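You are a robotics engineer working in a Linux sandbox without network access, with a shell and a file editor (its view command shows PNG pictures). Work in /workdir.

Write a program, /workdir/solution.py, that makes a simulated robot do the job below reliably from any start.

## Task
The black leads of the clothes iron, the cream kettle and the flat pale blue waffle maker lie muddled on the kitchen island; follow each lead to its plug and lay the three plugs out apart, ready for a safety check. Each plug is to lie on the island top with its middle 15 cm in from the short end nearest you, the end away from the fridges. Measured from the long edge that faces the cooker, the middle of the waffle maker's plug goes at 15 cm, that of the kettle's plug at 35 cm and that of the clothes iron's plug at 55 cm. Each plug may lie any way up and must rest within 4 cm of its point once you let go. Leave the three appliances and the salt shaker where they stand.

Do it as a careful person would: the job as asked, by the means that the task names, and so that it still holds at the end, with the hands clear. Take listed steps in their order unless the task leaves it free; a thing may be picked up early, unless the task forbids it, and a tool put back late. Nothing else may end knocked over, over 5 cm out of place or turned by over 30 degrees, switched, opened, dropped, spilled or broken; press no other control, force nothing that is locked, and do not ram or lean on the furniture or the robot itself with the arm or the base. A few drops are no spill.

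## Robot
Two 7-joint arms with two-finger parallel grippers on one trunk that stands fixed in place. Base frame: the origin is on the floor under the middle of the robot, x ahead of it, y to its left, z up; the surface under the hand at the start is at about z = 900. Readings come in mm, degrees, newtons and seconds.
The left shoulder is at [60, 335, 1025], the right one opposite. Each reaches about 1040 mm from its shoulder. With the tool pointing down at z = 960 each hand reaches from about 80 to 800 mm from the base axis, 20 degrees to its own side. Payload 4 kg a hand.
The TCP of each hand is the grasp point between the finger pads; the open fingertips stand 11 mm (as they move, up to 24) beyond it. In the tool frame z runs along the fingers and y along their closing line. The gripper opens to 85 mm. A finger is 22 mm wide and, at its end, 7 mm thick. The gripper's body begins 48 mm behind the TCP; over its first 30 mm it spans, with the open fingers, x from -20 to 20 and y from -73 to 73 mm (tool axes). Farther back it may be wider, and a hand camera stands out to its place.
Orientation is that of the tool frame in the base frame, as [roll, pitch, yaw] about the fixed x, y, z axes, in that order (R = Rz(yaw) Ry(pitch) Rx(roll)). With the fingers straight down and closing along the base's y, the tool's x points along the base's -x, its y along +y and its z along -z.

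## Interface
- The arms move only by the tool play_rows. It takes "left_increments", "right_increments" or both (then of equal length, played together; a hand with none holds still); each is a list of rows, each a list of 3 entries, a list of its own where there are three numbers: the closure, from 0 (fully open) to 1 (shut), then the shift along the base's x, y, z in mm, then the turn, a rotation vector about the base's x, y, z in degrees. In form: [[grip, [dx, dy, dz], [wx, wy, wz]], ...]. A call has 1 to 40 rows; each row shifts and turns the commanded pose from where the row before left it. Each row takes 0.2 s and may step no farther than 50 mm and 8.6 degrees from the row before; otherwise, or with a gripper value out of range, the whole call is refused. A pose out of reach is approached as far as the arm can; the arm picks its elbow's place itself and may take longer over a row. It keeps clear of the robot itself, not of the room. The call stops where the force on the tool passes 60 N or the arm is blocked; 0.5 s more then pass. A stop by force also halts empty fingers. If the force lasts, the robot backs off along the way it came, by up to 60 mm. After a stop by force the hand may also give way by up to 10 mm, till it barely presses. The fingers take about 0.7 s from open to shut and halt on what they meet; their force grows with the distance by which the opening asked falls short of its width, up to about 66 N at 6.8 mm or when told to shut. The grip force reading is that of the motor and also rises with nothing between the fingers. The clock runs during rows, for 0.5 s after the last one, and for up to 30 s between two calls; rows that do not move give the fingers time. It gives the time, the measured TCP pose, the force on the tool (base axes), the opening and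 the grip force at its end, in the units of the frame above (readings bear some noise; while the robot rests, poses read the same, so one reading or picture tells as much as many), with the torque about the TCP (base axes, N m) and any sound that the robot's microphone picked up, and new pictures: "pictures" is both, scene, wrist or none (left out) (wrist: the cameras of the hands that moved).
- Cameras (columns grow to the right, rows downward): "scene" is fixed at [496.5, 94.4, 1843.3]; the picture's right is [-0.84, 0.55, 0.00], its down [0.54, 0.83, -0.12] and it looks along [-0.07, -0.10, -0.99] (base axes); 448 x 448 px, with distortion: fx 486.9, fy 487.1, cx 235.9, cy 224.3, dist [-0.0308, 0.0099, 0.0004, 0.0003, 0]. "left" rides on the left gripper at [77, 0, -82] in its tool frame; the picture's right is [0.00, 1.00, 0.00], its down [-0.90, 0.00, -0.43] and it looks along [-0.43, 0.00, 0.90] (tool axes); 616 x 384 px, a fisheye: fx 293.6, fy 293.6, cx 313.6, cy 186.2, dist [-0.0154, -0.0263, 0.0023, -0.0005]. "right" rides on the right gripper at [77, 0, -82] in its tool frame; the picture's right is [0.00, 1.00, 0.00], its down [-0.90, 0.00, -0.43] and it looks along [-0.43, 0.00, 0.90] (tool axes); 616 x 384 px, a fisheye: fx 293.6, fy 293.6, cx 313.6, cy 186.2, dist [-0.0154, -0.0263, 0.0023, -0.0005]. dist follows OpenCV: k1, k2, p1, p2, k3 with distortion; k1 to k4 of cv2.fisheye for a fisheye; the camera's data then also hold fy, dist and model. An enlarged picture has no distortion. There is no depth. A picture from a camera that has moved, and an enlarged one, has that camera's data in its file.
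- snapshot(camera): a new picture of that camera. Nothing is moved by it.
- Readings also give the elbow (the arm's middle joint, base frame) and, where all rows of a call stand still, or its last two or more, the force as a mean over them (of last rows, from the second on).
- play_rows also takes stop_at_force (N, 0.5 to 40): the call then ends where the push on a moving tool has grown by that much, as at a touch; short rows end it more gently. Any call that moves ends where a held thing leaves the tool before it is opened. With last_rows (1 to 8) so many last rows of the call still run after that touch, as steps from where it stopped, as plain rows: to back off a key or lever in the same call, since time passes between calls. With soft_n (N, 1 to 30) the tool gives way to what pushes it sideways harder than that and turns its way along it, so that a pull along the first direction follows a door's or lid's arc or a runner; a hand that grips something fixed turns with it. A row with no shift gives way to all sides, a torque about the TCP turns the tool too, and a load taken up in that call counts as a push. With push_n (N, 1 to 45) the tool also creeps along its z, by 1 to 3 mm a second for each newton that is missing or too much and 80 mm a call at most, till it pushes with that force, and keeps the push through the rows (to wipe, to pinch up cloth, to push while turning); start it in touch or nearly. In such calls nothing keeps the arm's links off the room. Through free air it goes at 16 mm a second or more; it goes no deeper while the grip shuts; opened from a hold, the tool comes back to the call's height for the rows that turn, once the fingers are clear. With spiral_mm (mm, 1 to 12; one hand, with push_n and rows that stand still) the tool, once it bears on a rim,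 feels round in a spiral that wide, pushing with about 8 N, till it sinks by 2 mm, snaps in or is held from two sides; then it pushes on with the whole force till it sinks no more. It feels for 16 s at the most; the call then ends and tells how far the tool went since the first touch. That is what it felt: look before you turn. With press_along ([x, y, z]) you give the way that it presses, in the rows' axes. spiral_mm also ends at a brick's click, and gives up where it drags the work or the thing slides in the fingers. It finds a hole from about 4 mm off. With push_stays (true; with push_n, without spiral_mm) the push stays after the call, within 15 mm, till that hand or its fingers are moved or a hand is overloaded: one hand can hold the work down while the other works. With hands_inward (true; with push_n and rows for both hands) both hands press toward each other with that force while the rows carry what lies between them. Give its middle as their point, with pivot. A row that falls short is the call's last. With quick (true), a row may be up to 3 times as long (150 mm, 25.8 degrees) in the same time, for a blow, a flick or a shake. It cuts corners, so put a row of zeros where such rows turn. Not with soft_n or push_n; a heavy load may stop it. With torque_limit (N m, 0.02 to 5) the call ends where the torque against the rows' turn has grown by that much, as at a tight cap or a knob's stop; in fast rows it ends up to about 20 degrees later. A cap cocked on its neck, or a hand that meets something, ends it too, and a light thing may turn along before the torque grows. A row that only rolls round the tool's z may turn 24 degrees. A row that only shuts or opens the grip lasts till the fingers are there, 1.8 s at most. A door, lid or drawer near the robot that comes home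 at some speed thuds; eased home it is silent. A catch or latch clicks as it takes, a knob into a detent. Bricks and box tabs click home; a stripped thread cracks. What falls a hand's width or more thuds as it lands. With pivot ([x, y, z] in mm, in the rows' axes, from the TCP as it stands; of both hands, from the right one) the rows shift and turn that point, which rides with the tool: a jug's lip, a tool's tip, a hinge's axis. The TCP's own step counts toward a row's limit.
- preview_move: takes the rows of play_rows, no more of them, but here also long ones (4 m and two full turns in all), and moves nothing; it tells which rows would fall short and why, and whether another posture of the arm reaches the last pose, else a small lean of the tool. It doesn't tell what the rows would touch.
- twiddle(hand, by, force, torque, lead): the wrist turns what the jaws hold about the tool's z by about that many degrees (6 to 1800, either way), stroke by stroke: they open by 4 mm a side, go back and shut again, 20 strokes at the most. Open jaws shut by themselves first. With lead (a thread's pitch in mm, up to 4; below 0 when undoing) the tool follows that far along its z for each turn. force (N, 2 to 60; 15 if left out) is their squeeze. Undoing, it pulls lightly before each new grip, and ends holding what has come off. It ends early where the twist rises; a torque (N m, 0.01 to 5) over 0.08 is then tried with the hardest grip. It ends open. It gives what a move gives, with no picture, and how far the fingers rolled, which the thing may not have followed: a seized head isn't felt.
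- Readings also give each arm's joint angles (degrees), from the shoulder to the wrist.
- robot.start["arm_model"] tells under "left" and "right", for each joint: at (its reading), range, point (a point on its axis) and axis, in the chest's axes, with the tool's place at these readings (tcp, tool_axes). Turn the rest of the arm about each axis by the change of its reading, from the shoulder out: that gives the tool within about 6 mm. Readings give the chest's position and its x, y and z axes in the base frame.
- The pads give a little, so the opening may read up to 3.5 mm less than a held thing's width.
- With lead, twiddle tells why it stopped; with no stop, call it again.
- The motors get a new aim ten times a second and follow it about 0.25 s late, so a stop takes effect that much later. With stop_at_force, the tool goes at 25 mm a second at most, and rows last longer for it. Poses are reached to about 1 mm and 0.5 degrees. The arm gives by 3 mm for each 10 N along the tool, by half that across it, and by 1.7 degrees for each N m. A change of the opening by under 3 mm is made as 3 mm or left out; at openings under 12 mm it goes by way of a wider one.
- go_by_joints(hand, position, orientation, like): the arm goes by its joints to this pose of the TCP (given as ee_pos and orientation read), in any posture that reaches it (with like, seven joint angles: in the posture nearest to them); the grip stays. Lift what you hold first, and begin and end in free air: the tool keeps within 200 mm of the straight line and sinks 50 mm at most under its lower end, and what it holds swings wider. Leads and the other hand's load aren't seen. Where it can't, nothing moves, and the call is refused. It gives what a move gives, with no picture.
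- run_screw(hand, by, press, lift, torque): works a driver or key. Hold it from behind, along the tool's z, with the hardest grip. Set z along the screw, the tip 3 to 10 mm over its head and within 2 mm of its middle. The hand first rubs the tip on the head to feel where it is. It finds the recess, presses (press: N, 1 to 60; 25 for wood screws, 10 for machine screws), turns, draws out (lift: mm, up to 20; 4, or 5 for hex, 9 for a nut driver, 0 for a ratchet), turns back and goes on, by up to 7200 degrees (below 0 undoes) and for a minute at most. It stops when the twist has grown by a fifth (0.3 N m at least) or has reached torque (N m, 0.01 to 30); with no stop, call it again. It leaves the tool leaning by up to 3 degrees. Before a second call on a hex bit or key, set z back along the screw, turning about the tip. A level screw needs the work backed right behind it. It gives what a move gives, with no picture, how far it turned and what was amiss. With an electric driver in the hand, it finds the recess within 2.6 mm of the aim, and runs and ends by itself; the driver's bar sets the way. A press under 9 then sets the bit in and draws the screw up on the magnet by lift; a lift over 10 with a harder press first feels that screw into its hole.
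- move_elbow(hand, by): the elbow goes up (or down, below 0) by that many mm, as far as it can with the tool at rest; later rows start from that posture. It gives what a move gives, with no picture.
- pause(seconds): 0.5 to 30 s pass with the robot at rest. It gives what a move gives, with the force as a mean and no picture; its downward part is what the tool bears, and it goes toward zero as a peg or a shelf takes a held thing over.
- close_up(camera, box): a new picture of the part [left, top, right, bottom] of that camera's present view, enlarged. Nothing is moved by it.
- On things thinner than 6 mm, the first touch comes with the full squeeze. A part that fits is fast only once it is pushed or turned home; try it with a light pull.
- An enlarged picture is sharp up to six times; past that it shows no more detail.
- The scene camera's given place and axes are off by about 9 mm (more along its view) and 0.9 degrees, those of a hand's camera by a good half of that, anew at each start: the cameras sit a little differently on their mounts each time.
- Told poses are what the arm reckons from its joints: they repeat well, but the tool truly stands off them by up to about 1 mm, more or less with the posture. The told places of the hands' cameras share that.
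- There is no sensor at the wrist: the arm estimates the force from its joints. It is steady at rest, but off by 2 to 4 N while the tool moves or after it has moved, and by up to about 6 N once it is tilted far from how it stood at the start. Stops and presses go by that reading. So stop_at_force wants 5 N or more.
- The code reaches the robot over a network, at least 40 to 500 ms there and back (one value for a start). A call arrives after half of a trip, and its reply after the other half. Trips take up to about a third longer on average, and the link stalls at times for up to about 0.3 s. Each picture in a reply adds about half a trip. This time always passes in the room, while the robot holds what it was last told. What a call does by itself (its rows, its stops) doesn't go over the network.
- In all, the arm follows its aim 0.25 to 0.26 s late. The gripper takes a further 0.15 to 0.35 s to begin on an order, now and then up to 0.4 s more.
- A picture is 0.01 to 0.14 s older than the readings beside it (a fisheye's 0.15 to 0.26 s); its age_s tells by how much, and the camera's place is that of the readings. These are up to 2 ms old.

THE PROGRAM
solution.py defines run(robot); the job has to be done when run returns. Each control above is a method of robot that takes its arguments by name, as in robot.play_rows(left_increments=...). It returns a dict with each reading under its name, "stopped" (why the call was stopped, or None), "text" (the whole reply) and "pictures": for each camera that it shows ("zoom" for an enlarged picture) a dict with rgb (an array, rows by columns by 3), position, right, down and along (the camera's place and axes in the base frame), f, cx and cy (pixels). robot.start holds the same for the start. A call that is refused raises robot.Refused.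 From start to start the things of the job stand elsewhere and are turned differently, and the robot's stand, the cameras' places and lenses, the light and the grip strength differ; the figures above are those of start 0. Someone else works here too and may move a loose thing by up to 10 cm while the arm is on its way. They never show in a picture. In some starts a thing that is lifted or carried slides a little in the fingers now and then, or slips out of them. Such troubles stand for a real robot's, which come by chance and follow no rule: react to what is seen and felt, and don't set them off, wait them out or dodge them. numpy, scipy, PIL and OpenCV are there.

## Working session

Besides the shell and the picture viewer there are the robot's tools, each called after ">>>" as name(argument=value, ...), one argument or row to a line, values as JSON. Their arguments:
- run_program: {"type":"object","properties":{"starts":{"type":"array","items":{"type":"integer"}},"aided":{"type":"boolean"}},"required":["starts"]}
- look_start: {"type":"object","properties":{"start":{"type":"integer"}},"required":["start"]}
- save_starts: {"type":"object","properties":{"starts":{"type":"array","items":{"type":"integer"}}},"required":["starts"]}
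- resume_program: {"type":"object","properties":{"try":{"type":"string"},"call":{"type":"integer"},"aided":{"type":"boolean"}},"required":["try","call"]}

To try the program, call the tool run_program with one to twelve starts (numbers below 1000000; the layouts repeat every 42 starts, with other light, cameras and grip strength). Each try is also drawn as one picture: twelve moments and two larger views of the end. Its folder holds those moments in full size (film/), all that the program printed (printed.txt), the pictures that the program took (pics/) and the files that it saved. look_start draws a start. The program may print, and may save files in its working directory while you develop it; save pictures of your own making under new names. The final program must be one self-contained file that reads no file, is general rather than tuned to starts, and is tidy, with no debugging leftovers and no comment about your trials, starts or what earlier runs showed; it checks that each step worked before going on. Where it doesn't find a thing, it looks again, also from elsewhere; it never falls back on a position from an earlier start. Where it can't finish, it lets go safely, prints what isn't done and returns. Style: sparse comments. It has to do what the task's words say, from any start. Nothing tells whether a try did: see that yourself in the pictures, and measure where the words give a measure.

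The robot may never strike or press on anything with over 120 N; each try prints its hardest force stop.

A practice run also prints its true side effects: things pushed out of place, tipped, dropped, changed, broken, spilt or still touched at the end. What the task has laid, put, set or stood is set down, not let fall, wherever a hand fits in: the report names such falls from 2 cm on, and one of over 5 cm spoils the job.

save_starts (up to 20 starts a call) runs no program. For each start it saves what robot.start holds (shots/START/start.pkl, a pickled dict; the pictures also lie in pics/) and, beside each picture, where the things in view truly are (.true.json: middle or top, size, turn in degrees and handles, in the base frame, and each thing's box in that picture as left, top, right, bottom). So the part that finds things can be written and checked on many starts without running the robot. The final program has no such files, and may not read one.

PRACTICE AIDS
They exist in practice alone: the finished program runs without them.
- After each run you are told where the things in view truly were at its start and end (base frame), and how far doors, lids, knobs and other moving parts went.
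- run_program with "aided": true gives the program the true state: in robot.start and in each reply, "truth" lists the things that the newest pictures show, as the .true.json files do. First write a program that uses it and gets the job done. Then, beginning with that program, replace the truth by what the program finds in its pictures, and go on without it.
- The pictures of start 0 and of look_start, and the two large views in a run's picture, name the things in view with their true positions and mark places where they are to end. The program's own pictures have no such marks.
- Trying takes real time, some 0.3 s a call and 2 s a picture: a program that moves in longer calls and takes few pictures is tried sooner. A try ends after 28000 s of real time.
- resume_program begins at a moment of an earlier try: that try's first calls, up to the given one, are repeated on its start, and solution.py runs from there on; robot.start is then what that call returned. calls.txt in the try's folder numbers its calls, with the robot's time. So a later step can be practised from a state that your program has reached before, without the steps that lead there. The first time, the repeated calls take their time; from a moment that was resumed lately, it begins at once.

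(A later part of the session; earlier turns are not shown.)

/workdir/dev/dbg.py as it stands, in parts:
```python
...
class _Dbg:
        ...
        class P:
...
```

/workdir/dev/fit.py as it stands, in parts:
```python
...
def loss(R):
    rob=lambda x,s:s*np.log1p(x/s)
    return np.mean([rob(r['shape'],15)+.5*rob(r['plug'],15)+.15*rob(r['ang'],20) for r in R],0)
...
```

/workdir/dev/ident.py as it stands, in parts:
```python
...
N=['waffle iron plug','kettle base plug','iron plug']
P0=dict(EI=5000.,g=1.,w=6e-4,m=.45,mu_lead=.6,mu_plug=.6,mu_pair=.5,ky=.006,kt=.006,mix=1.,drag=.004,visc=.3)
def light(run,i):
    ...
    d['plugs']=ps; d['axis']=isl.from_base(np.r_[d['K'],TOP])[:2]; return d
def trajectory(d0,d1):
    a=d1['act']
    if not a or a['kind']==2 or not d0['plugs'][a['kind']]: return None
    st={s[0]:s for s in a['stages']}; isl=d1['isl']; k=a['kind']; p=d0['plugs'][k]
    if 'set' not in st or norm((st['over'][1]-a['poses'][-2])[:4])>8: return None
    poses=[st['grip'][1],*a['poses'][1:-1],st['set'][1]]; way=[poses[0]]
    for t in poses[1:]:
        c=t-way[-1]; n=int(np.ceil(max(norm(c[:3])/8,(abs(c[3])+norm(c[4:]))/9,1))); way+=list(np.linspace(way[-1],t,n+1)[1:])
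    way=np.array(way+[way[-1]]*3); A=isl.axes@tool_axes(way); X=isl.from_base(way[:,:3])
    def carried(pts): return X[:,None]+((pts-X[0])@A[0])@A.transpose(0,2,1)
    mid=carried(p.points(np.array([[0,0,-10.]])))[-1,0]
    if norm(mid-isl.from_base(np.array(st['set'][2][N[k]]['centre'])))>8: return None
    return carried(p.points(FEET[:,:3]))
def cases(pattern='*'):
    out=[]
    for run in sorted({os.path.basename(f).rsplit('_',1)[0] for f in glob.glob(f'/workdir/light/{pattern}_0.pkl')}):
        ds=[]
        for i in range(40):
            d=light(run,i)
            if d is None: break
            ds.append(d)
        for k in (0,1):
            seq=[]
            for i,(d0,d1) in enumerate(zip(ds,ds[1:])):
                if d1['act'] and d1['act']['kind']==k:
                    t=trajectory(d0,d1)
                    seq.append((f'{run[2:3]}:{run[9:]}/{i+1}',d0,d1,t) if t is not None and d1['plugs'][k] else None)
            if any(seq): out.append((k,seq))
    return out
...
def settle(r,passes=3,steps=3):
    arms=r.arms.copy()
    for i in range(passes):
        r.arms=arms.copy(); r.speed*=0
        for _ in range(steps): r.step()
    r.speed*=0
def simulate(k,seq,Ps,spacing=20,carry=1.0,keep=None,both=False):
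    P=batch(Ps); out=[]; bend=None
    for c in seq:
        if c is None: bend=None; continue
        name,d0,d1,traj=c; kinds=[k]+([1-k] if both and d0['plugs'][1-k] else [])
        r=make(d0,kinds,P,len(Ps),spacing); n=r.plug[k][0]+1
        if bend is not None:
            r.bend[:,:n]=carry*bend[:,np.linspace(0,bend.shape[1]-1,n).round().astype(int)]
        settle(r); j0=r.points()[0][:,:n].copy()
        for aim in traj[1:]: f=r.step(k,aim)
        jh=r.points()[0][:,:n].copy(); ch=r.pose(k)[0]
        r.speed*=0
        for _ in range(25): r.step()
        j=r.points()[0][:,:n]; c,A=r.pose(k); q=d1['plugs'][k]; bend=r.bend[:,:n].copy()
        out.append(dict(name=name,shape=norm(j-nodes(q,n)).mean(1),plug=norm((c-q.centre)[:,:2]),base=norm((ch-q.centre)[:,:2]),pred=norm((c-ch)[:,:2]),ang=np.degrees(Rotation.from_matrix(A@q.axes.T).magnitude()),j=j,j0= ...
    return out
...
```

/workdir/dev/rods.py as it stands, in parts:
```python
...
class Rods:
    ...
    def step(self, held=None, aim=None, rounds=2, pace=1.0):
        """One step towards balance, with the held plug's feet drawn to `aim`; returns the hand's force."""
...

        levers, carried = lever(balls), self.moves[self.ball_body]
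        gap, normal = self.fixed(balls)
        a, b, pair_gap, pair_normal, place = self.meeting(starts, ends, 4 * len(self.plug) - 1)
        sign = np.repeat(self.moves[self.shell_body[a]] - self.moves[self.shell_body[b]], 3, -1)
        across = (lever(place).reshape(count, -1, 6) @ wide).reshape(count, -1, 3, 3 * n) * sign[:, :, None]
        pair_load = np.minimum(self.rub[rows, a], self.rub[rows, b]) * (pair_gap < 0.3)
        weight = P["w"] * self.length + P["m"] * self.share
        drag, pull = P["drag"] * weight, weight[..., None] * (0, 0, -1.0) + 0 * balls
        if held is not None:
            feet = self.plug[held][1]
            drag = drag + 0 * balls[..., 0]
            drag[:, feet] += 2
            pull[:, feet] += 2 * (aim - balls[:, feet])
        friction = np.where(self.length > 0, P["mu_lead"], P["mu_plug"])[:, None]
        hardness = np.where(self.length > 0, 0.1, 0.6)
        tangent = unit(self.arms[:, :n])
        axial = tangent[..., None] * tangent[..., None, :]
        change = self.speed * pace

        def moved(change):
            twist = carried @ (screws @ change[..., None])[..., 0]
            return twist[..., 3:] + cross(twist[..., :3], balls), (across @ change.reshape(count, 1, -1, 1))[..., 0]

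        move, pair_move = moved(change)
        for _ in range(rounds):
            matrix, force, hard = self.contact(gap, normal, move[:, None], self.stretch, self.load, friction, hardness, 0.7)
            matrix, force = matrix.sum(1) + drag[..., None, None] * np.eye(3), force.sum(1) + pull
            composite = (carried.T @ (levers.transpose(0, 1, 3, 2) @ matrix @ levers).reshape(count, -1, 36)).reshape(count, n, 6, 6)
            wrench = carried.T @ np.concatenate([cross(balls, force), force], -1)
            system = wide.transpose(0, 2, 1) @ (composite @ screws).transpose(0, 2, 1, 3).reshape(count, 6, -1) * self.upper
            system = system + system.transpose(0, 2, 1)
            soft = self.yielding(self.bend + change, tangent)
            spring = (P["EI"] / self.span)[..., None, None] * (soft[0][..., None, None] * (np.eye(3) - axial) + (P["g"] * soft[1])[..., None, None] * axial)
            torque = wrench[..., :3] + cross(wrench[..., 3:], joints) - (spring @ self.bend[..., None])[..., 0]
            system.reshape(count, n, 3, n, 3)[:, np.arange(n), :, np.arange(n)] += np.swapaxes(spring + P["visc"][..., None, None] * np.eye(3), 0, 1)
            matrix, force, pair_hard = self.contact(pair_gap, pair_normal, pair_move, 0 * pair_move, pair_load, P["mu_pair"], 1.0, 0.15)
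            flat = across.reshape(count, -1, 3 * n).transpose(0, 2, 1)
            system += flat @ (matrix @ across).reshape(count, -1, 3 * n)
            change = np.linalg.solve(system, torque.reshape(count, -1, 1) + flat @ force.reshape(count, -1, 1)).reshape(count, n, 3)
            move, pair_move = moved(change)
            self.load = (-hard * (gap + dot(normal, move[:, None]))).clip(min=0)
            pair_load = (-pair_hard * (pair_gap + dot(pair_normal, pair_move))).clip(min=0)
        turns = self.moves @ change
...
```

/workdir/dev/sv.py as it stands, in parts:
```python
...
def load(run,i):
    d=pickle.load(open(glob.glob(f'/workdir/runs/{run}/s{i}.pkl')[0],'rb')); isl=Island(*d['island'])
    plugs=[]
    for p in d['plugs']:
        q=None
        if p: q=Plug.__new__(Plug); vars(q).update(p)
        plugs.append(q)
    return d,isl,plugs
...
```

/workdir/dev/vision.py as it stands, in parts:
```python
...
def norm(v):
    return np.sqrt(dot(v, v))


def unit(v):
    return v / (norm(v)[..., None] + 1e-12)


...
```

```bash
cd /workdir/dev; export OMP_NUM_THREADS=1 OPENBLAS_NUM_THREADS=1; cat /tmp/f4.txt; python - <<'E'
s=open('rods.py').read()
s=s.replace("tangent = unit(self.arms[:, :n])\n","tangent = unit(self.arms[:, :n])\n        tangent[:, 1:] = unit(tangent[:, 1:] + P['bis'][..., None] * tangent[:, :-1] * np.diag(self.before, -1)[:, None])\n")
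open('rods.py','w').write(s)
s=open('ident.py').read()
s=s.replace("visc=.3)","visc=.3,bis=1.)")
s=s.replace("def trajectory(d0,d1):","STEPS=[8,9]\ndef trajectory(d0,d1):").replace("norm(c[:3])/8,(abs(c[3])+norm(c[4:]))/9","norm(c[:3])/STEPS[0],(abs(c[3])+norm(c[4:]))/STEPS[1]")
s=s.replace("            if any(seq): out.append((k,seq))","            if run=='013_start19': seq=seq[:3]\n            if run=='014_start19': seq=seq[:2]\n            if any(seq): out.append((k,seq))")
s=s.replace("keep=None,both=False):","both=False,rounds=2,passes=3,rel=25):").replace("settle(r); j0","settle(r,passes); j0").replace("f=r.step(k,aim)","f=r.step(k,aim,rounds)").replace("for _ in range(25): r.step()","for _ in range(rel): r.step(rounds=rounds)")
open('ident.py','w').write(s)
E
cat > t37.py <<'E'
from fit import *
import ident
base={**P0,**json.load(open('/tmp/p4.json'))}
Ps=[]
for g,tr in ((1,1),(3,2),(30,10)):
    for e,y in ((4500,.012),(7000,.009),(7000,.013),(10000,.009)): Ps.append(dict(base,EI=e,ky=y,kt=y*tr,g=g,mu_plug=.45,w=6e-4))
def ev(name,steps=(8,9),mod={},**kw):
    ident.STEPS[:]=steps; R=[]; t=time.time()
    for k,s in cases(): R+=simulate(k,s,[dict(p,**mod) for p in Ps],**kw)
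    print('%-10s'%name,loss(R).round(1),'plug %.1f'%np.mean([r['plug'] for r in R],0).min(),'%.0fs'%(time.time()-t),flush=True)
if __name__=='__main__':
  for a in sys.argv[1:]: eval('ev(%s)'%a)
E
python t37.py "'base'" "'nobis',mod=dict(bis=0)" "'fine',steps=(3,3.5),rel=50" "'rounds4',rounds=4" "'rel60',rel=60" "'both',both=True" > /tmp/e1.txt &
python t37.py "'sp13',spacing=13" "'sp28',spacing=28" "'carry0',carry=0" "'pass1',passes=1" "'pass8',passes=8" "'pass0',passes=0"; wait; cat /tmp/e1.txt
```

```text
64
5 17.58 ['shape 18.3', 'plug 20.7', 'ang 22.8'] {'EI': 4100.0, 'My': 54.7, 'w': 0.000543, 'mu_lead': 0.883, 'mu_plug': 0.376, 'drag': 0.00408}
11 17.41 ['shape 18.5', 'plug 20.3', 'ang 23.1'] {'EI': 4090.0, 'My': 55.1, 'w': 0.000612, 'mu_lead': 0.736, 'mu_plug': 0.396, 'drag': 0.00427}
sp13       [18.3 19.  19.6 21.4 16.8 18.7 19.4 21.3 17.7 19.4 19.7 21.8] plug 19.5 19s
sp28       [17.8 18.5 19.6 20.5 17.4 18.2 19.7 20.7 17.1 18.6 19.5 20.8] plug 18.6 9s
carry0     [19.6 19.2 20.3 20.9 18.6 19.1 20.5 21.1 18.7 19.2 20.2 21.1] plug 22.1 12s
pass1      [18.3 19.6 19.8 21.9 18.1 19.8 20.3 22.1 17.8 19.4 19.8 21.7] plug 19.3 11s
pass8      [18.9 18.8 19.7 21.  17.9 18.8 19.8 21.  17.9 19.  19.7 20.9] plug 19.4 14s
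pass0      [18.3 19.6 19.9 21.9 18.1 19.8 20.2 22.  17.8 19.5 19.9 21.7] plug 19.2 10s
base       [18.4 19.  19.6 21.  17.2 18.6 19.8 21.2 17.5 18.7 19.3 21. ] plug 19.7 11s
nobis      [18.3 19.  19.4 21.  16.8 18.9 19.4 21.4 16.7 18.7 19.2 20.9] plug 17.4 11s
fine       [18.5 19.3 19.8 21.5 17.1 18.4 19.7 21.1 17.2 18.9 19.3 21.1] plug 18.2 25s
rounds4    [19.  18.8 19.4 20.6 17.6 18.3 19.3 20.6 17.4 18.4 18.7 20.4] plug 18.9 17s
rel60      [18.5 19.  19.6 21.  17.1 18.6 19.8 21.2 17.5 18.7 19.4 21. ] plug 19.7 18s
both       [18.3 19.1 19.1 20.7 18.  18.9 19.1 20.7 17.6 18.8 19.2 20.6] plug 20.4 30s
```

```bash
cd /workdir/dev; export OMP_NUM_THREADS=1 OPENBLAS_NUM_THREADS=1; python - <<'E'
s=open('rods.py').read()
s=s.replace('''        drag, pull = P["drag"] * weight, weight[..., None] * (0, 0, -1.0) + 0 * balls
''','''        drag, pull = P["drag" if held is not None else "inertia"] * weight, weight[..., None] * (0, 0, -1.0) + 0 * balls
''')
s=s.replace('''        move, pair_move = moved(change)
        for _ in range(rounds):''','''        move, pair_move = moved(change)
        if held is None:
            pull += (P["mom"] * drag)[..., None] * move
        for _ in range(rounds):''')
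s=s.replace('spring + P["visc"][..., None, None]','spring + (P["visc"] if held is not None else P["damp"] * P["EI"] / self.span)[..., None, None]')
open('rods.py','w').write(s)
s=open('ident.py').read()
s=s.replace("bis=1.)","bis=0.,inertia=.1,mom=1.,damp=.05)").replace("spacing=20,","spacing=25,").replace("passes=3,rel=25","passes=0,rel=30")
open('ident.py','w').write(s)
E
python t37.py "'qs',mod=dict(inertia=.004,mom=0,damp=.001)" "'dyn.1',mod=dict(inertia=.1,damp=.02)" "'dyn.1 d.3',mod=dict(inertia=.1,damp=.3)" "'dyn.1 d1',mod=dict(inertia=.1,damp=1)"  > /tmp/e1.txt &
python t37.py "'dyn.3',mod=dict(inertia=.3,damp=.02),rel=50" "'dyn.03',mod=dict(inertia=.03,damp=.02)"  "'dyn.3 d.3',mod=dict(inertia=.3,damp=.3),rel=50"; wait; cat /tmp/e1.txt
```

```text
dyn.3      [19.5 21.7 22.9 24.3 20.  21.8 22.8 24.2 19.7 21.1 23.2 24.1] plug 24.2 13s
dyn.03     [17.9 19.9 20.7 22.  18.1 19.9 20.6 22.2 17.7 19.5 20.6 21.7] plug 18.8 10s
dyn.3 d.3  [19.  21.3 22.5 23.8 19.6 21.3 22.6 23.7 19.2 20.7 22.8 23.5] plug 23.1 12s
qs         [18.  19.3 19.9 21.4 18.1 19.4 19.8 21.6 17.8 19.  19.8 21. ] plug 18.9 10s
dyn.1      [18.5 20.5 21.3 22.7 18.7 20.6 21.3 22.8 18.3 20.1 21.5 22.4] plug 19.9 10s
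dyn.1 d.3  [18.2 20.3 21.1 22.4 18.4 20.4 21.  22.6 18.1 19.7 21.2 22.1] plug 19.5 9s
dyn.1 d1   [17.9 19.8 20.7 22.  17.9 19.9 20.4 22.1 17.7 19.2 20.4 21.4] plug 18.8 9s
```

```bash
cd /workdir; ls; ls dev; wc -l dev/*.py | tail -80; ls runs | tail -40
```

```text
dev
light
pics
runs
shots
solution.py
start0
view
aided1.py
aided2.py
arms.py
build.py
cache.py
common.py
data.py
dbg.py
exp.py
feat.py
fin.py
fit.py
ident.py
job.py
l2.py
lab.py
leads.py
lg.sh
list.py
mk.py
mont.py
moves.py
old010.py
optview.py
plan.py
prep.py
re1.py
reall.py
rods.py
room.py
sheet.py
show.py
sv.py
t1.py
t10.py
t11.py
t12.py
t13.py
t14.py
t15.py
t16.py
t2.py
t20.py
t21.py
t22.py
t23.py
t24.py
t25.py
t26.py
t27.py
t28.py
t29.py
t3.py
t30.py
t31.py
t32.py
t33.py
t34.py
t35.py
t36.py
t37.py
t4.py
t5.py
t6.py
t7.py
t8.py
t9.py
train.py
vision.py
zs.py
   151 dev/aided1.py
   162 dev/aided2.py
   132 dev/arms.py
    13 dev/build.py
    17 dev/cache.py
    14 dev/common.py
    16 dev/data.py
    83 dev/dbg.py
    28 dev/exp.py
    36 dev/feat.py
    10 dev/fin.py
    20 dev/fit.py
    82 dev/ident.py
   286 dev/job.py
     4 dev/l2.py
    62 dev/lab.py
   208 dev/leads.py
    12 dev/list.py
    14 dev/mk.py
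    11 dev/mont.py
    15 dev/moves.py
  1245 dev/old010.py
    47 dev/optview.py
   215 dev/plan.py
    12 dev/prep.py
    30 dev/re1.py
    13 dev/reall.py
   198 dev/rods.py
    92 dev/room.py
    14 dev/sheet.py
    19 dev/show.py
    41 dev/sv.py
    18 dev/t1.py
    24 dev/t10.py
    37 dev/t11.py
    10 dev/t12.py
     8 dev/t13.py
    12 dev/t14.py
    20 dev/t15.py
    11 dev/t16.py
    15 dev/t2.py
    19 dev/t20.py
     8 dev/t21.py
    16 dev/t22.py
    15 dev/t23.py
     9 dev/t24.py
    15 dev/t25.py
    10 dev/t26.py
    18 dev/t27.py
    11 dev/t28.py
     6 dev/t29.py
    17 dev/t3.py
     7 dev/t30.py
    26 dev/t31.py
    13 dev/t32.py
     9 dev/t33.py
     6 dev/t34.py
    13 dev/t35.py
     6 dev/t36.py
    12 dev/t37.py
    27 dev/t4.py
    16 dev/t5.py
    13 dev/t6.py
    30 dev/t7.py
    14 dev/t8.py
    20 dev/t9.py
    17 dev/train.py
   273 dev/vision.py
    13 dev/zs.py
  4116 total
008_start23
008_start24
008_start26
008_start29
008_start32
008_start38
008_start4
009_start0
009_start22
009_start23
009_start29
010_start1
010_start10
010_start11
010_start12
010_start2
010_start3
010_start4
010_start5
010_start6
010_start7
010_start8
010_start9
011_start13
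011_start14
011_start15
011_start16
011_start17
011_start18
011_start5
011_start6
012_start18
013_start19
013_start20
013_start21
013_start24
013_start25
013_start26
013_start27
014_start19
```

```bash
cd /workdir/dev; cat job.py; cat plan.py
```

```text
from plan import *

# Poses from which the hand cameras look at the leads: u, v, z, then yaw and lean.
LOOKS = {"right": np.array([(279, 53, 272, -66, 28, 4), (287, 95, 194, -38, 20, 11),
                            (54, 254, 198, -27, -14, -22), (-11, 137, 263, -54, -16, -28)], float),
         "left": np.array([(15, 576, 262, 226, -22, -27), (199, 450, 183, 216, -28, -18),
                           (99, 391, 162, 297, -21, -8), (69, 534, 239, 288, -26, -19)], float)}
UP = np.array([0, 0, 1.0, 0, 0, 0])
MOVES = 11


class GiveUp(Exception):
    pass


class Job:
    def __init__(self, robot):
        self.robot, self.arms, self.dice = robot, Arms(robot), np.random.default_rng(0)
        self.mounts = {camera: np.zeros(6) for camera in ("scene", *SIDE)}
        self.calibrated, self.scene, self.wide, self.kettle, self.island = False, None, None, None, None
        self.last_hand, self.failures = "right", 0
        self.expected, self.rebound, self.shunned = {}, {}, []

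    def view(self, camera):
        return View(self.arms.reading["pictures"][camera], camera, self.mounts)

    def zoom(self, us, vs):
        x, y, _ = self.wide.pixel(self.island.to_base(grid(us, vs, [0])))
        box = np.clip([x.min(), y.min(), x.max(), y.max()], 0, np.tile(self.wide.rgb.shape[1::-1], 2) - 1)
        return View(self.robot.close_up(camera="scene", box=box.astype(int).tolist())["pictures"]["zoom"], "scene", self.mounts)

    def overview(self):
        return self.zoom((-30, 420), (-30, 730))

    def get_bearings(self):
        """Find the island and the kettle roughly, so that the hands can go in for a closer look."""
        arms = self.arms
        views = [View(self.robot.start["pictures"][hand], hand, self.mounts) for hand in SIDE]
        for attempt in range(3):
            arms.play({hand: arms.rows(hand, [PARK[hand] + attempt * np.array([-40, 0, 40, 0, 0, 0])]) + arms.still(hand, 3)
                       for hand in SIDE}, pictures="both")
            self.wide = self.view("scene")
            seen = [self.wide] + views * (attempt > 0)
            edges, self.island = find_island(seen, Island((250, -100), -45), 150, 15)
            self.kettle, rim = find_kettle(seen, self.island.to_base([420, 350, 0])[:2], 240)
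            log('bearings %.2f %.0f' % (edges, rim), DBG.frame(self.island), DBG.kettle(self.kettle))  #dbg
            if edges > 0.2 and rim > 6:
                break
            views += [self.view(hand) for hand in SIDE]
        solid = self.island.from_base(kettle_points([self.wide], self.kettle))
        self.scene = Scene(self.island, solid, [None] * 3, np.zeros((0, 3)), np.zeros((0, 3)))

    def route(self, hand, target):
        """Waypoints to the target that keep the hand off the appliances and the leads."""
        start = self.arms.pose(hand)
        hub = self.island.to_base([90, 330 + 110 * SIDE[hand], 170])
        first, last = np.r_[hub, start[3:]], np.r_[hub, target[3:]]
        rise, above = start + UP * max(TOP + 150 - start[2], 0), target + UP * max(TOP + 150 - target[2], 0)

        def cost(way):
            swept = between([start, *way], 12)
            return 100 * self.scene.crowding(swept).max() + 40 * strain(hand, swept).max() + 0.5 * len(way)

        return min(([rise, *via, above, target] for via in ([], [first], [last], [first, last])), key=cost)

    def travel(self, targets, pictures=None):
        arms = self.arms
        for together in (True, False):
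            rows = {hand: arms.rows(hand, self.route(hand, pose)) + arms.still(hand, 3 if pictures else 0) for hand, pose in targets.items()}
            if not arms.play(rows, pictures):
                break
        for hand, pose in targets.items():  #dbg
            if not arms.arrived(hand, pose):  #dbg
                log('   OFF', hand, pose.round(), (arms.pose(hand) - pose).round(), np.round(arms.reading[hand + '_joint angles']))  #dbg
        return all(arms.arrived(hand, pose) for hand, pose in targets.items())

    def look_pose(self, hand, look, spread):
        """The usual pose, or one near it; further from it where that is crowded or earlier looks fell short."""
        offsets = self.dice.normal(size=(40, 6)) * (14, 14, 8, 7, 2, 2) * np.linspace(spread, spread + 2.5, 40)[:, None]
        offsets[:, 2] = abs(offsets[:, 2])
        poses = np.r_[self.island.to_base(look[:3]), look[3:]] + offsets
        return poses[(100 * self.scene.crowding(poses) + 40 * strain(hand, poses) + np.linspace(0, 4, 40)).argmin()]

    def photograph(self, spread):
        views, leaving = [], {}
        for hand in sorted(SIDE, key=lambda hand: hand != self.last_hand):
            self.arms.closure[hand] = 0.0
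            for look in LOOKS[hand][::-1 if hand == self.last_hand else 1]:
                self.travel({hand: self.look_pose(hand, look, spread), **leaving}, "wrist")
                if hand in self.arms.reading.get("pictures", ()):
                    views.append(self.view(hand))
                leaving = {}
            leaving = {hand: PARK[hand]}
        self.travel(leaving)
        for hand in SIDE:
            self.arms.unwind(hand)
        return views + [self.overview(), self.zoom((110, 380), (130, 520))]

    def among_leads(self, points):
        u, v, _ = np.moveaxis(self.island.from_base(points), -1, 0)
        return (u > 25) & (u < 380) & (v > 30) & (v < WIDTH - 30) & (norm(points[..., :2] - self.kettle) > 115)

    def interpret(self, views):
        """The scene that the views show, or None where they don't agree."""
        if not self.calibrated:
            for error in self.mounts.values():
                error[:] = 0
        fit = calibrate(views, views[-2], self.among_leads, self.kettle, not self.calibrated)
        log('  fit', fit and round(fit, 2))  #dbg
        if fit is None or fit < 1.0:
            self.calibrated = False
            return None
        if not self.calibrated:
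            self.wide.place()
            edges, found = find_island(views[:-1] + [self.wide], self.island, 70, 3)
            shift, self.island = norm(found.origin - self.island.origin), Island(found.to_base([3, 3, 0])[:2], found.heading)
            log('  island %.2f' % edges, DBG.frame(self.island))  #dbg
            self.calibrated = edges > 0.15 and shift < 45
            if not self.calibrated:
                return None
        island = self.island
        kettle, rim = find_kettle(views, self.kettle, 110)
        blue = find_blue(views[:-1], island, kettle)
        if rim < 25 or blue is None:
            return None
        self.kettle = kettle
        solid = island.from_base(np.vstack([*blue, kettle_points(views[:-1], kettle)]))
        axis = island.from_base(np.r_[kettle, TOP])[:2]
        tracer = Tracer(Hull(views[::-1], island, kettle), axis, find_outlets(island.from_base(blue[0]), axis), solid)

        def cost(result):
            return result[0] + sum(min(norm(plug.centre[:2] - self.expected[kind]) / 8, 15) if plug else 15
                                   for kind, plug in enumerate(result[1]) if kind in self.expected)

        if not tracer.plugs:
            return None
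        results = sorted(tracer.solve(), key=cost)
        _, plugs, through = results[0]
        leads = np.vstack([plug.lead for plug in plugs if plug] + [through])
        strays = tracer.marks[spatial.cKDTree(leads).query(tracer.marks)[0] > 7]
        scene = Scene(island, solid, plugs, leads, strays, cost(results[1]) - cost(results[0]))
        DBG.survey(self, views, scene, tracer)  #dbg
        return scene

    def survey(self):
        """Look until all three plugs are found and it is plain whose they are."""
        best = None
        for attempt in range(4):
            scene = self.interpret(self.photograph(min(self.failures + attempt, 2)))
            if scene and (best is None or scene.certainty() > best.certainty() - 0.1):
                best = self.scene = scene
            if best and best.certainty() >= (3.99, 3, 2, 1)[attempt]:
                self.expected.update({kind: plug.centre[:2] for kind, plug in enumerate(best.plugs) if plug})
                return
        raise GiveUp("the plugs can't be made out")

    def in_place(self, view, plug):
        """Whether a fresh view still shows the plug where the survey found it."""
        depth = view.within(self.island.to_base(plug.points(BALLS[:, :3])), self.kettle)
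        log('   in place', np.sort(depth)[:4].round(1))  #dbg
        return np.sort(depth)[1] > -2

    def grips(self, kind):
        """The ways to take a plug; those like a grip that failed come later."""
        grips = self.scene.grips(kind)
        for failed in self.shunned:
            gaps = norm(np.array([grip.pose for grip in grips])[:, :3] - failed.pose[:3]) / 25
            grips = [grip._replace(cost=grip.cost + (gap < 1) * (10 + 25 * (grip.width == failed.width) * max(1 - gap, 0.3)))
                     for grip, gap in zip(grips, gaps)]
        return sorted(grips, key=lambda grip: grip.cost)

    def choose(self, pending):
        """The next carry: which plug, which way, whether that takes it home, and how the hand does it."""
        scene = self.scene
        grips = [self.grips(kind) if plug else [] for kind, plug in enumerate(scene.plugs)]
        effort = [own[0].cost if own else 1e4 for own in grips]
        move = scene.next_move(pending, effort)
        if move is None:
            kind = min(pending, key=effort.__getitem__)
            move = 0, (kind, np.array([scene.plugs[kind].centre[:2], GOALS[kind]]), True)
        kind, way, home = move[1]
        if not grips[kind]:
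            return None
        way = way.copy()
        if home:
            way[-1] = scene.free_spot(kind, way[-1])
        plan = scene.handling(kind, way, grips[kind])
        if home and kind in self.rebound and abs(plan[2][-1, 3] - plan[2][0, 3]) < 50:
            way[-1] = GOALS[kind] - self.rebound[kind] * min(0.8, 45 / (norm(self.rebound[kind]) + 1e-9))
            plan = scene.handling(kind, way, grips[kind])
        log('MOVE', 'WKI'[kind], 'home' if home else 'ASIDE', 'score %.0f' % move[0], 'effort', np.round(effort), 'way', way.round().ravel())  #dbg
        log('   cost %.0f' % plan[0], plan[1].hand, plan[2][0].round(), plan[2][-1].round(), 'width', plan[1].width, plan[1].widest)  #dbg
        return kind, way, home, *plan[1:]

    def take(self, plug, grip):
        arms, hand = self.arms, grip.hand
        if not self.travel({hand: drawn_back(grip.pose, HOVER)}, "wrist") or not self.in_place(self.view(hand), plug):
            return False
        arms.jaws(hand, grip.opening)
        arms.move(hand, [drawn_back(grip.pose, 45)], step=15)
        arms.move(hand, [grip.pose], step=5, stop_at_force=10)
        DBG.show('   down')  #dbg
        if norm(arms.pose(hand)[:3] - grip.pose[:3]) > 6:
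            return False
        held = arms.jaws(hand, max(grip.width - 16, 0))
        DBG.show('   grip %.1f' % held)  #dbg
        return grip.width - 3.5 < held < grip.widest

    def carry(self, hand, poses):
        """Lift, cross over and set down by touch. Where the lead tugs, the plug is set down short of that place."""
        arms = self.arms
        trail = [arms.pose(hand)]
        stopped = arms.move(hand, poses[1:-1], step=5, swing=4, stop_at_force=9)
        DBG.show('   over')  #dbg
        if stopped and "left the tool" in stopped:
            return False
        pose = arms.pose(hand)
        if stopped:
            back = trail[0][:2] - pose[:2]
            pose[:2] += back * min(1, 30 / (norm(back) + 1e-9))
            arms.move(hand, [pose], step=10)
        axes, width = tool_axes(pose), arms.reading[hand + "_opening"]
        pose[2] = TOP + 3 - axes[2, 2] * finger_tip(width) + 11 * abs(axes[2, 0]) + (width / 2 + 7) * abs(axes[2, 1])
        arms.move(hand, [pose], step=5, stop_at_force=7)
        DBG.show('   set  z%.0f' % arms.pose(hand)[2])  #dbg
        return not stopped

    def release(self, hand, opening):
        arms = self.arms
        if arms.pose(hand)[2] < TOP + 100:
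            for width, distance in ((max(opening, 56), 24), (85, HOVER - 24)):
                arms.jaws(hand, width)
                arms.move(hand, [drawn_back(arms.pose(hand), distance)], step=12)
        DBG.show('   free')  #dbg

    def shift_one(self, pending):
        choice = self.choose(pending) if pending else None
        if choice is None:
            self.failures += 1
            return self.survey()
        kind, way, home, grip, poses = choice
        hand = self.last_hand = grip.hand
        DBG.act = dict(kind=kind, hand=hand, poses=poses, width=grip.width, stages=[])  #dbg
        taken = self.take(self.scene.plugs[kind], grip)
        carried = taken and self.carry(hand, poses)
        self.release(hand, grip.opening)
        self.failures = 0 if carried else self.failures + 1
        self.rebound.pop(kind, None)
        if carried:
            self.expected[kind] = way[-1]
        else:
            log('   FAILED', 'carry' if taken else 'take')  #dbg
            self.shunned.append(grip)
        self.survey()
        if carried and home and self.scene.plugs[kind]:
            self.rebound[kind] = self.scene.middle(kind) - way[-1]

    def astray(self, tolerance):
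        return [kind for kind in range(3) if self.scene.error(kind) > tolerance]

    def work(self):
        self.get_bearings()
        self.survey()
        for count in range(MOVES):
            pending = self.astray(35) or self.astray(np.interp(count, (4, 12), (24, 30)))
            if not pending:
                self.robot.pause(seconds=2)
                view = self.overview()
                if all(self.in_place(view, plug) for plug in self.scene.plugs):
                    return
            self.shift_one([kind for kind in pending if self.scene.plugs[kind]])
        if self.astray(35):
            raise GiveUp("too many tries")


def run(robot):
    robot = DBG.wrap(robot)  #dbg
    job = Job(robot)
    DBG.job = job  #dbg
    try:
        job.work()
        print("The three plugs lie at their points.")
    except (GiveUp, robot.Refused) as reason:
        print("Not done (%s): the plug of the %s." % (reason, " and of the ".join(NAMES[kind] for kind in job.astray(35))))
    finally:  #dbg
        DBG.finish()  #dbg
from arms import *

NAMES = ("waffle maker", "kettle", "clothes iron")
GOALS = np.array([(150.0, 150), (150, 350), (150, 550)])
LIFT = 35.0
HOVER = 70.0
Grip = collections.namedtuple("Grip", "cost hand pose width widest opening")


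def crossings(first, second):
    """Where two curves cross, seen from above: the sense of each crossing and whether the first lies on top."""
    def cross(a, b):
        return a[..., 0] * b[..., 1] - a[..., 1] * b[..., 0]

    a, b, offset = np.diff(first, axis=0)[:, None], np.diff(second, axis=0)[None], second[None, :-1] - first[:-1, None]
    area = cross(a, b) + 1e-9
    s, t = cross(offset, b) / area, cross(offset, a) / area
    i, j = np.nonzero((s >= 0) & (s < 1) & (t >= 0) & (t < 1))
    return np.sign(area[i, j]), s[i, j] * a[i, 0, 2] - t[i, j] * b[0, j, 2] > offset[i, j, 2]


def clasps(first, second):
    sense, above = crossings(first, second)
    return min(abs(sense[above].sum()), abs(sense[~above].sum()))


def winding(plug, heading):
    """How far the lead turns from `heading` on its way to the plug, loops included (its writhe, in degrees)."""
    curve = plug.curve()
    start = curve[0] - 30 * turn([0, 0, heading])[:, 0]
    curve = np.vstack([start - (0, 0, 1e5), start, curve, curve[-1] + (0, 0, 1e5)])
    rays = unit(curve[:, None] - curve[None])
    a, b, c, d = rays[:-1, :-1], rays[:-1, 1:], rays[1:, 1:], rays[1:, :-1]

    def solid_angle(p, q, r):
        return 2 * np.arctan2((p * np.cross(q, r)).sum(-1), 1 + (p * q + q * r + r * p).sum(-1))

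    writhe = np.degrees(np.triu(solid_angle(a, b, c) + solid_angle(a, c, d), 2).sum())
    return writhe + wrap(bearing(plug.axes[:, 1]) - heading - writhe)


class Scene:
    """What a survey found, in the island's axes."""

    def __init__(self, island, solid, plugs, leads, strays, margin=0.0):
        self.island, self.plugs, self.leads, self.strays, self.margin = island, plugs, leads, strays, margin
        self.solid = spatial.cKDTree(solid)
        self.loose = spatial.cKDTree(np.vstack([leads, (0, 0, -1000)]))

    def certainty(self):
        """One for each plug found, and up to one more as the naming is plainly better than any other."""
        return sum(plug is not None for plug in self.plugs) + min(self.margin / 15, 1)

    def crowding(self, poses):
        """Above 0 where the hand comes near an appliance, the top or a standing loop; about 1 at a touch."""
        balls = self.island.from_base(hand_balls(poses))
        hard = self.solid.query(balls, distance_upper_bound=90)[0] - HAND[:, 3]
        hard[..., 6:] = np.minimum(hard[..., 6:], balls[..., 6:, 2] - HAND[6:, 3] - 20)
        soft = (self.loose.query(balls[..., 4:, :], distance_upper_bound=70)[0] - HAND[4:, 3]).min(-1)
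        return (1 - hard.min(-1) / 22).clip(min=0) ** 2 + 0.15 * (1 - soft / 8).clip(0, 2)

    def middle(self, kind):
        """The middle of body and pins; the pins' side is known where the plug stands on them."""
        plug = self.plugs[kind]
        standing = plug.axes[2, 2] > 0.5 and plug.centre[2] > 22
        return plug.points(np.array([0, 0, -9.5 * standing]))[:2]

    def error(self, kind):
        return norm(self.middle(kind) - GOALS[kind]) if self.plugs[kind] else np.inf

    def grips(self, kind):
        """Ways to take a plug, by its body or by its sleeve, the best first."""
        plug, island = self.plugs[kind], self.island
        x, y, z = plug.axes.T
        bodies = [other.points(BALLS[:, :3] * 1.1) for other in self.plugs if other and other is not plug]
        holds = [(abs(shift) * 0.5, (0, shift, 0), x, 36, 56) for shift in (0, -8, 8, 15)]
        holds += [(14, (0, -13, 0), z, 23, 60), (22, (0, -33, 1), unit(np.cross(y, (0, 0, 1))), 11, 34)]
        pitch, roll, depth = grid(range(-40, 41, 10), range(-24, 25, 8), (13, 7, 2)).reshape(-1, 3).T
        found = []
        for cost, local, across, width, opening in holds:
            along = turn(across * pitch[:, None]) @ unit((0, 0, -1) + across * across[2])
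            axes = np.stack([np.cross(across, along), across + 0 * along, along], -1) @ turn(roll[:, None] * (1, 0, 0))
            spot = plug.points(np.array(local))
            tip, lean = spot + axes[..., 2] * depth[:, None], np.degrees(np.arccos(-axes[:, 2, 2]))
            floor = tip[:, 2] - 11 * abs(axes[:, 2, 0]) - (opening / 2 + 7) * abs(axes[:, 2, 1])
            leads = self.leads[norm(self.leads - plug.points(SLEEVE)) > (22 if width == 11 else 0)]
            risk = 0
            for others, weight in ((np.vstack([leads, *bodies]), 1), (self.strays, 0.25)):
                a, b, c = np.moveaxis((others[norm(others - spot) < 100] - tip[:, None]) @ axes, -1, 0)
                pinch = np.minimum.reduce([18 - abs(a), abs(b) - width / 2 + 6, opening / 2 + 14 - abs(b), 7 - c])
                throat = np.minimum(16 - abs(a), -depth[:, None] - c) * (abs(b) < width / 2)
                risk = np.maximum(risk, weight * (pinch.clip(0, 9) ** 2 + 2.5 * throat.clip(0, 6)).max(1, initial=0))
            total = cost + risk + 0.7 * (13 - depth) + 0.15 * lean + (0.1 * abs(roll) if width == 11 else 0.05 * roll ** 2)
            keep = (lean < 48) & (floor > 2)
            tcp = island.to_base(tip - axes[..., 2] * finger_tip(width))[keep]
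            widest = width + 2.5 + (width == 36) * (abs(roll) / 3.5) + (width == 23) * 20
            for hand, flip in itertools.product(SIDE, (0, 180)) if keep.any() else ():
                poses = pose_of(hand, tcp, island.axes.T @ axes[keep] @ turn([0, 0, flip]))
                found += [Grip(price, hand, pose, width, most, opening) for price, pose, most
                          in zip(total[keep] + self.awkwardness(hand, poses), poses, widest[keep])]
        return sorted(found, key=lambda grip: grip.cost)

    def awkwardness(self, hand, poses):
        return 80 * np.maximum(strain(hand, poses), strain(hand, drawn_back(poses, HOVER))) + 100 * self.crowding(poses)

    def ways(self, kind, start, target, obstacles):
        """Paths over the top that keep off the appliances and the other plugs, and within the lead's reach."""
        side = turn([0, 0, 90])[:2, :2] @ unit(target - start)
        beside = [other + d * side for other in obstacles if norm(other - (start + target) / 2) < norm(target - start) / 2 + 70
                  for d in (-85, 85)]
        found = []
        for way in [[start, target]] + [[start, via, target] for via in beside + [(start + target) / 2 - (70, 0)]]:
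            points = between(way, 10)
            gaps = [norm(points - other) - 62 for other in obstacles]
            gaps.append(self.solid.query(np.column_stack([points, np.full(len(points), 60)]))[0] - 45)
            if kind != IRON:
                gaps.append(0.92 * (LENGTHS[kind] + 33) - norm(points - self.plugs[kind].lead[-1, :2]))
            gaps.append(np.minimum.reduce([points[:, 0], points[:, 1], WIDTH - points[:, 1]]) - 45)
            squeeze = sum((min(gap[0], 0) - gap.min()).clip(min=0) for gap in gaps)
            if squeeze < 40:
                found.append((0.02 * squeeze ** 2 + 0.015 * norm(np.diff(way, axis=0)).sum(), np.array(way)))
        return found

    def resting_places(self, kind):
        if kind == IRON:
            return []
        outlet = self.plugs[kind].lead[-1, :2]
        return [outlet + 0.7 * (LENGTHS[kind] + 33) * turn([0, 0, angle])[:2, 0] for angle in range(115, 246, 26)]

    def next_move(self, pending, effort):
        """The first of the series of carries that brings the plugs home with the fewest leads hooked together."""
        kinds = [kind for kind in range(3) if self.plugs[kind]]
        states, done = [(0.0, {kind: self.plugs[kind].curve() for kind in kinds}, frozenset(pending), None)], []
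        for height in 200 + 20 * np.arange(5):
            grown = {}
            for cost, curves, away, first in states:
                for kind in kinds:
                    start, rest = curves[kind][-1, :2], [curves[other] for other in kinds if other != kind]
                    pinned = sum((~crossings(curves[kind], curve)[1]).sum() * (1 if curve[-1, 2] < 200 else 0.2) for curve in rest)
                    price = cost + 12 + 35 * min(pinned, 2) + effort[kind] * (1 if first is None else 0.3)
                    for spot, target in enumerate([GOALS[kind]] + self.resting_places(kind)):
                        if norm(target - start) < (60 if spot else 0 if kind in away else np.inf):
                            continue
                        for toll, way in self.ways(kind, start, target, [curve[-1, :2] for curve in rest]):
                            after = {**curves, kind: np.vstack([curves[kind], np.column_stack([way, np.full(len(way), height)])])}
                            left = away | {kind} if spot else away - {kind}
                            state = price + toll, after, left, first or (kind, way, not spot)
                            score = state[0] + self.muddle(after)
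                            key = left, tuple(int(curve[-1, 1]) for curve in after.values()), round(score - state[0])
                            if not left:
                                done.append((score, state[3]))
                            if key not in grown or score + 17 * len(left) < grown[key][0]:
                                grown[key] = score + 17 * len(left), state
            bound = min((score for score, _ in done), default=np.inf)
            states = [state for _, state in sorted(grown.values(), key=lambda entry: entry[0])
                      if state[0] + 14 * max(len(state[2]), 1) < bound][:25]
        return min(done, key=lambda entry: entry[0]) if done else None

    @staticmethod
    def muddle(curves):
        ends = {kind: np.vstack([curve, (*curve[-1, :2], 500), (-500, GOALS[kind, 1], 500)]) for kind, curve in curves.items()}
        return sum(20 * clasps(curves[a], curves[b]) if b == IRON else 60 * clasps(ends[a], ends[b])
                   for a, b in itertools.combinations(curves, 2))

    def free_spot(self, kind, aim):
        """A spot close to the aim where no lead would lie under the plug."""
        staying = self.leads[spatial.cKDTree(self.plugs[kind].lead[:90]).query(self.leads)[0] > 4]
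        if not len(staying):
            return aim
        offsets = np.vstack([(0, 0), 6 * circle(12)[:, :2], 12 * circle(12)[:, :2]])
        gap = spatial.cKDTree(staying[:, :2]).query(aim + offsets)[0]
        return aim + offsets[(0.6 * norm(offsets) + (22 - gap).clip(min=0)).argmin()]

    def spins(self, kind, target):
        """Turns of the plug on its way, with their cost: a lead lies easy in one open bow, and springs back from a curl."""
        spins = np.arange(-300.0, 301, 15)
        plug = self.plugs[kind]
        if kind == IRON or not plug.traced:
            return spins, 0.15 * abs(spins)
        wound = winding(plug, bearing(target - plug.lead[-1, :2]))
        bow = abs(wound + spins)
        log('   wound %.0f' % wound)  #dbg
        return spins, 0.025 * abs(spins) + 0.25 * (bow - 115).clip(min=0) + 0.08 * (75 - bow).clip(min=0)

    def handling(self, kind, way, grips):
        """The best grip for this carry, and the hand's poses from there to the release: (cost, grip, poses)."""
        plug, island = self.plugs[kind], self.island
        spins, spin_cost = self.spins(kind, way[-1])
        share = np.r_[0, np.cumsum(norm(np.diff(way, axis=0)))]
        share = (share / max(share[-1], 1e-6))[:, None]
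        best = None
        for hand in SIDE:
            own = [grip for grip in grips if grip.hand == hand][:60]
            pick, spin, keep, outward = grid(range(len(own)), range(len(spins)), (2, 1, 0), (0, 15)).reshape(-1, 4).astype(int).T
            first = np.array([grip.pose for grip in own])[pick]
            last = first.copy()
            last[:, 3] += spins[spin]
            last[:, 4:] = keep[:, None] / 2 * (turn(spins[spin, None] * (0, 0, 1))[:, :2, :2] @ first[:, 4:, None])[..., 0]
            last[:, 4:] += outward[:, None] * unit(np.cross(island.to_base([*way[-1], 0]) - shoulder(hand), (0, 0, 1)))[:2]
            change = island.axes @ tool_axes(last) @ tool_axes(first).transpose(0, 2, 1) @ island.axes.T
            held = change @ (island.from_base(first[:, :3]) - (*self.middle(kind), plug.centre[2]))[..., None]
            last[:, :3] = island.to_base((*way[-1], plug.centre[2]) + held[..., 0])
            roll, pitch = np.degrees(np.arcsin((change @ plug.axes)[:, 2, :2].clip(-1, 1))).T
            total = (np.array([grip.cost for grip in own])[pick] + spin_cost[spin] + 0.01 * abs(first[:, 3] - PARK[hand][3])
                     + 0.5 * abs(roll - np.degrees(np.arcsin(plug.axes[2, 0]))) + 0.3 * (abs(pitch - 10) - 20).clip(min=0)
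                     + 0.05 * norm(last[:, 4:]) + 80 * np.maximum(strain(hand, last), strain(hand, drawn_back(last, HOVER))))
            for i in np.argsort(total)[:60]:
                poses = first[i] + share * (last[i] - first[i]) + (0, 0, LIFT, 0, 0, 0)
                poses[:, :2] += (way - way[0] - share * (way[-1] - way[0])) @ island.axes[:2, :2]
                poses = np.vstack([first[i], poses, last[i]])
                swept = between([drawn_back(first[i], HOVER), *poses, drawn_back(last[i], HOVER)], 8)
                score = total[i] + 80 * strain(hand, swept).max() + 100 * self.crowding(swept).max()
                if best is None or score < best[0]:
                    best = score, own[pick[i]], poses
        return best
```

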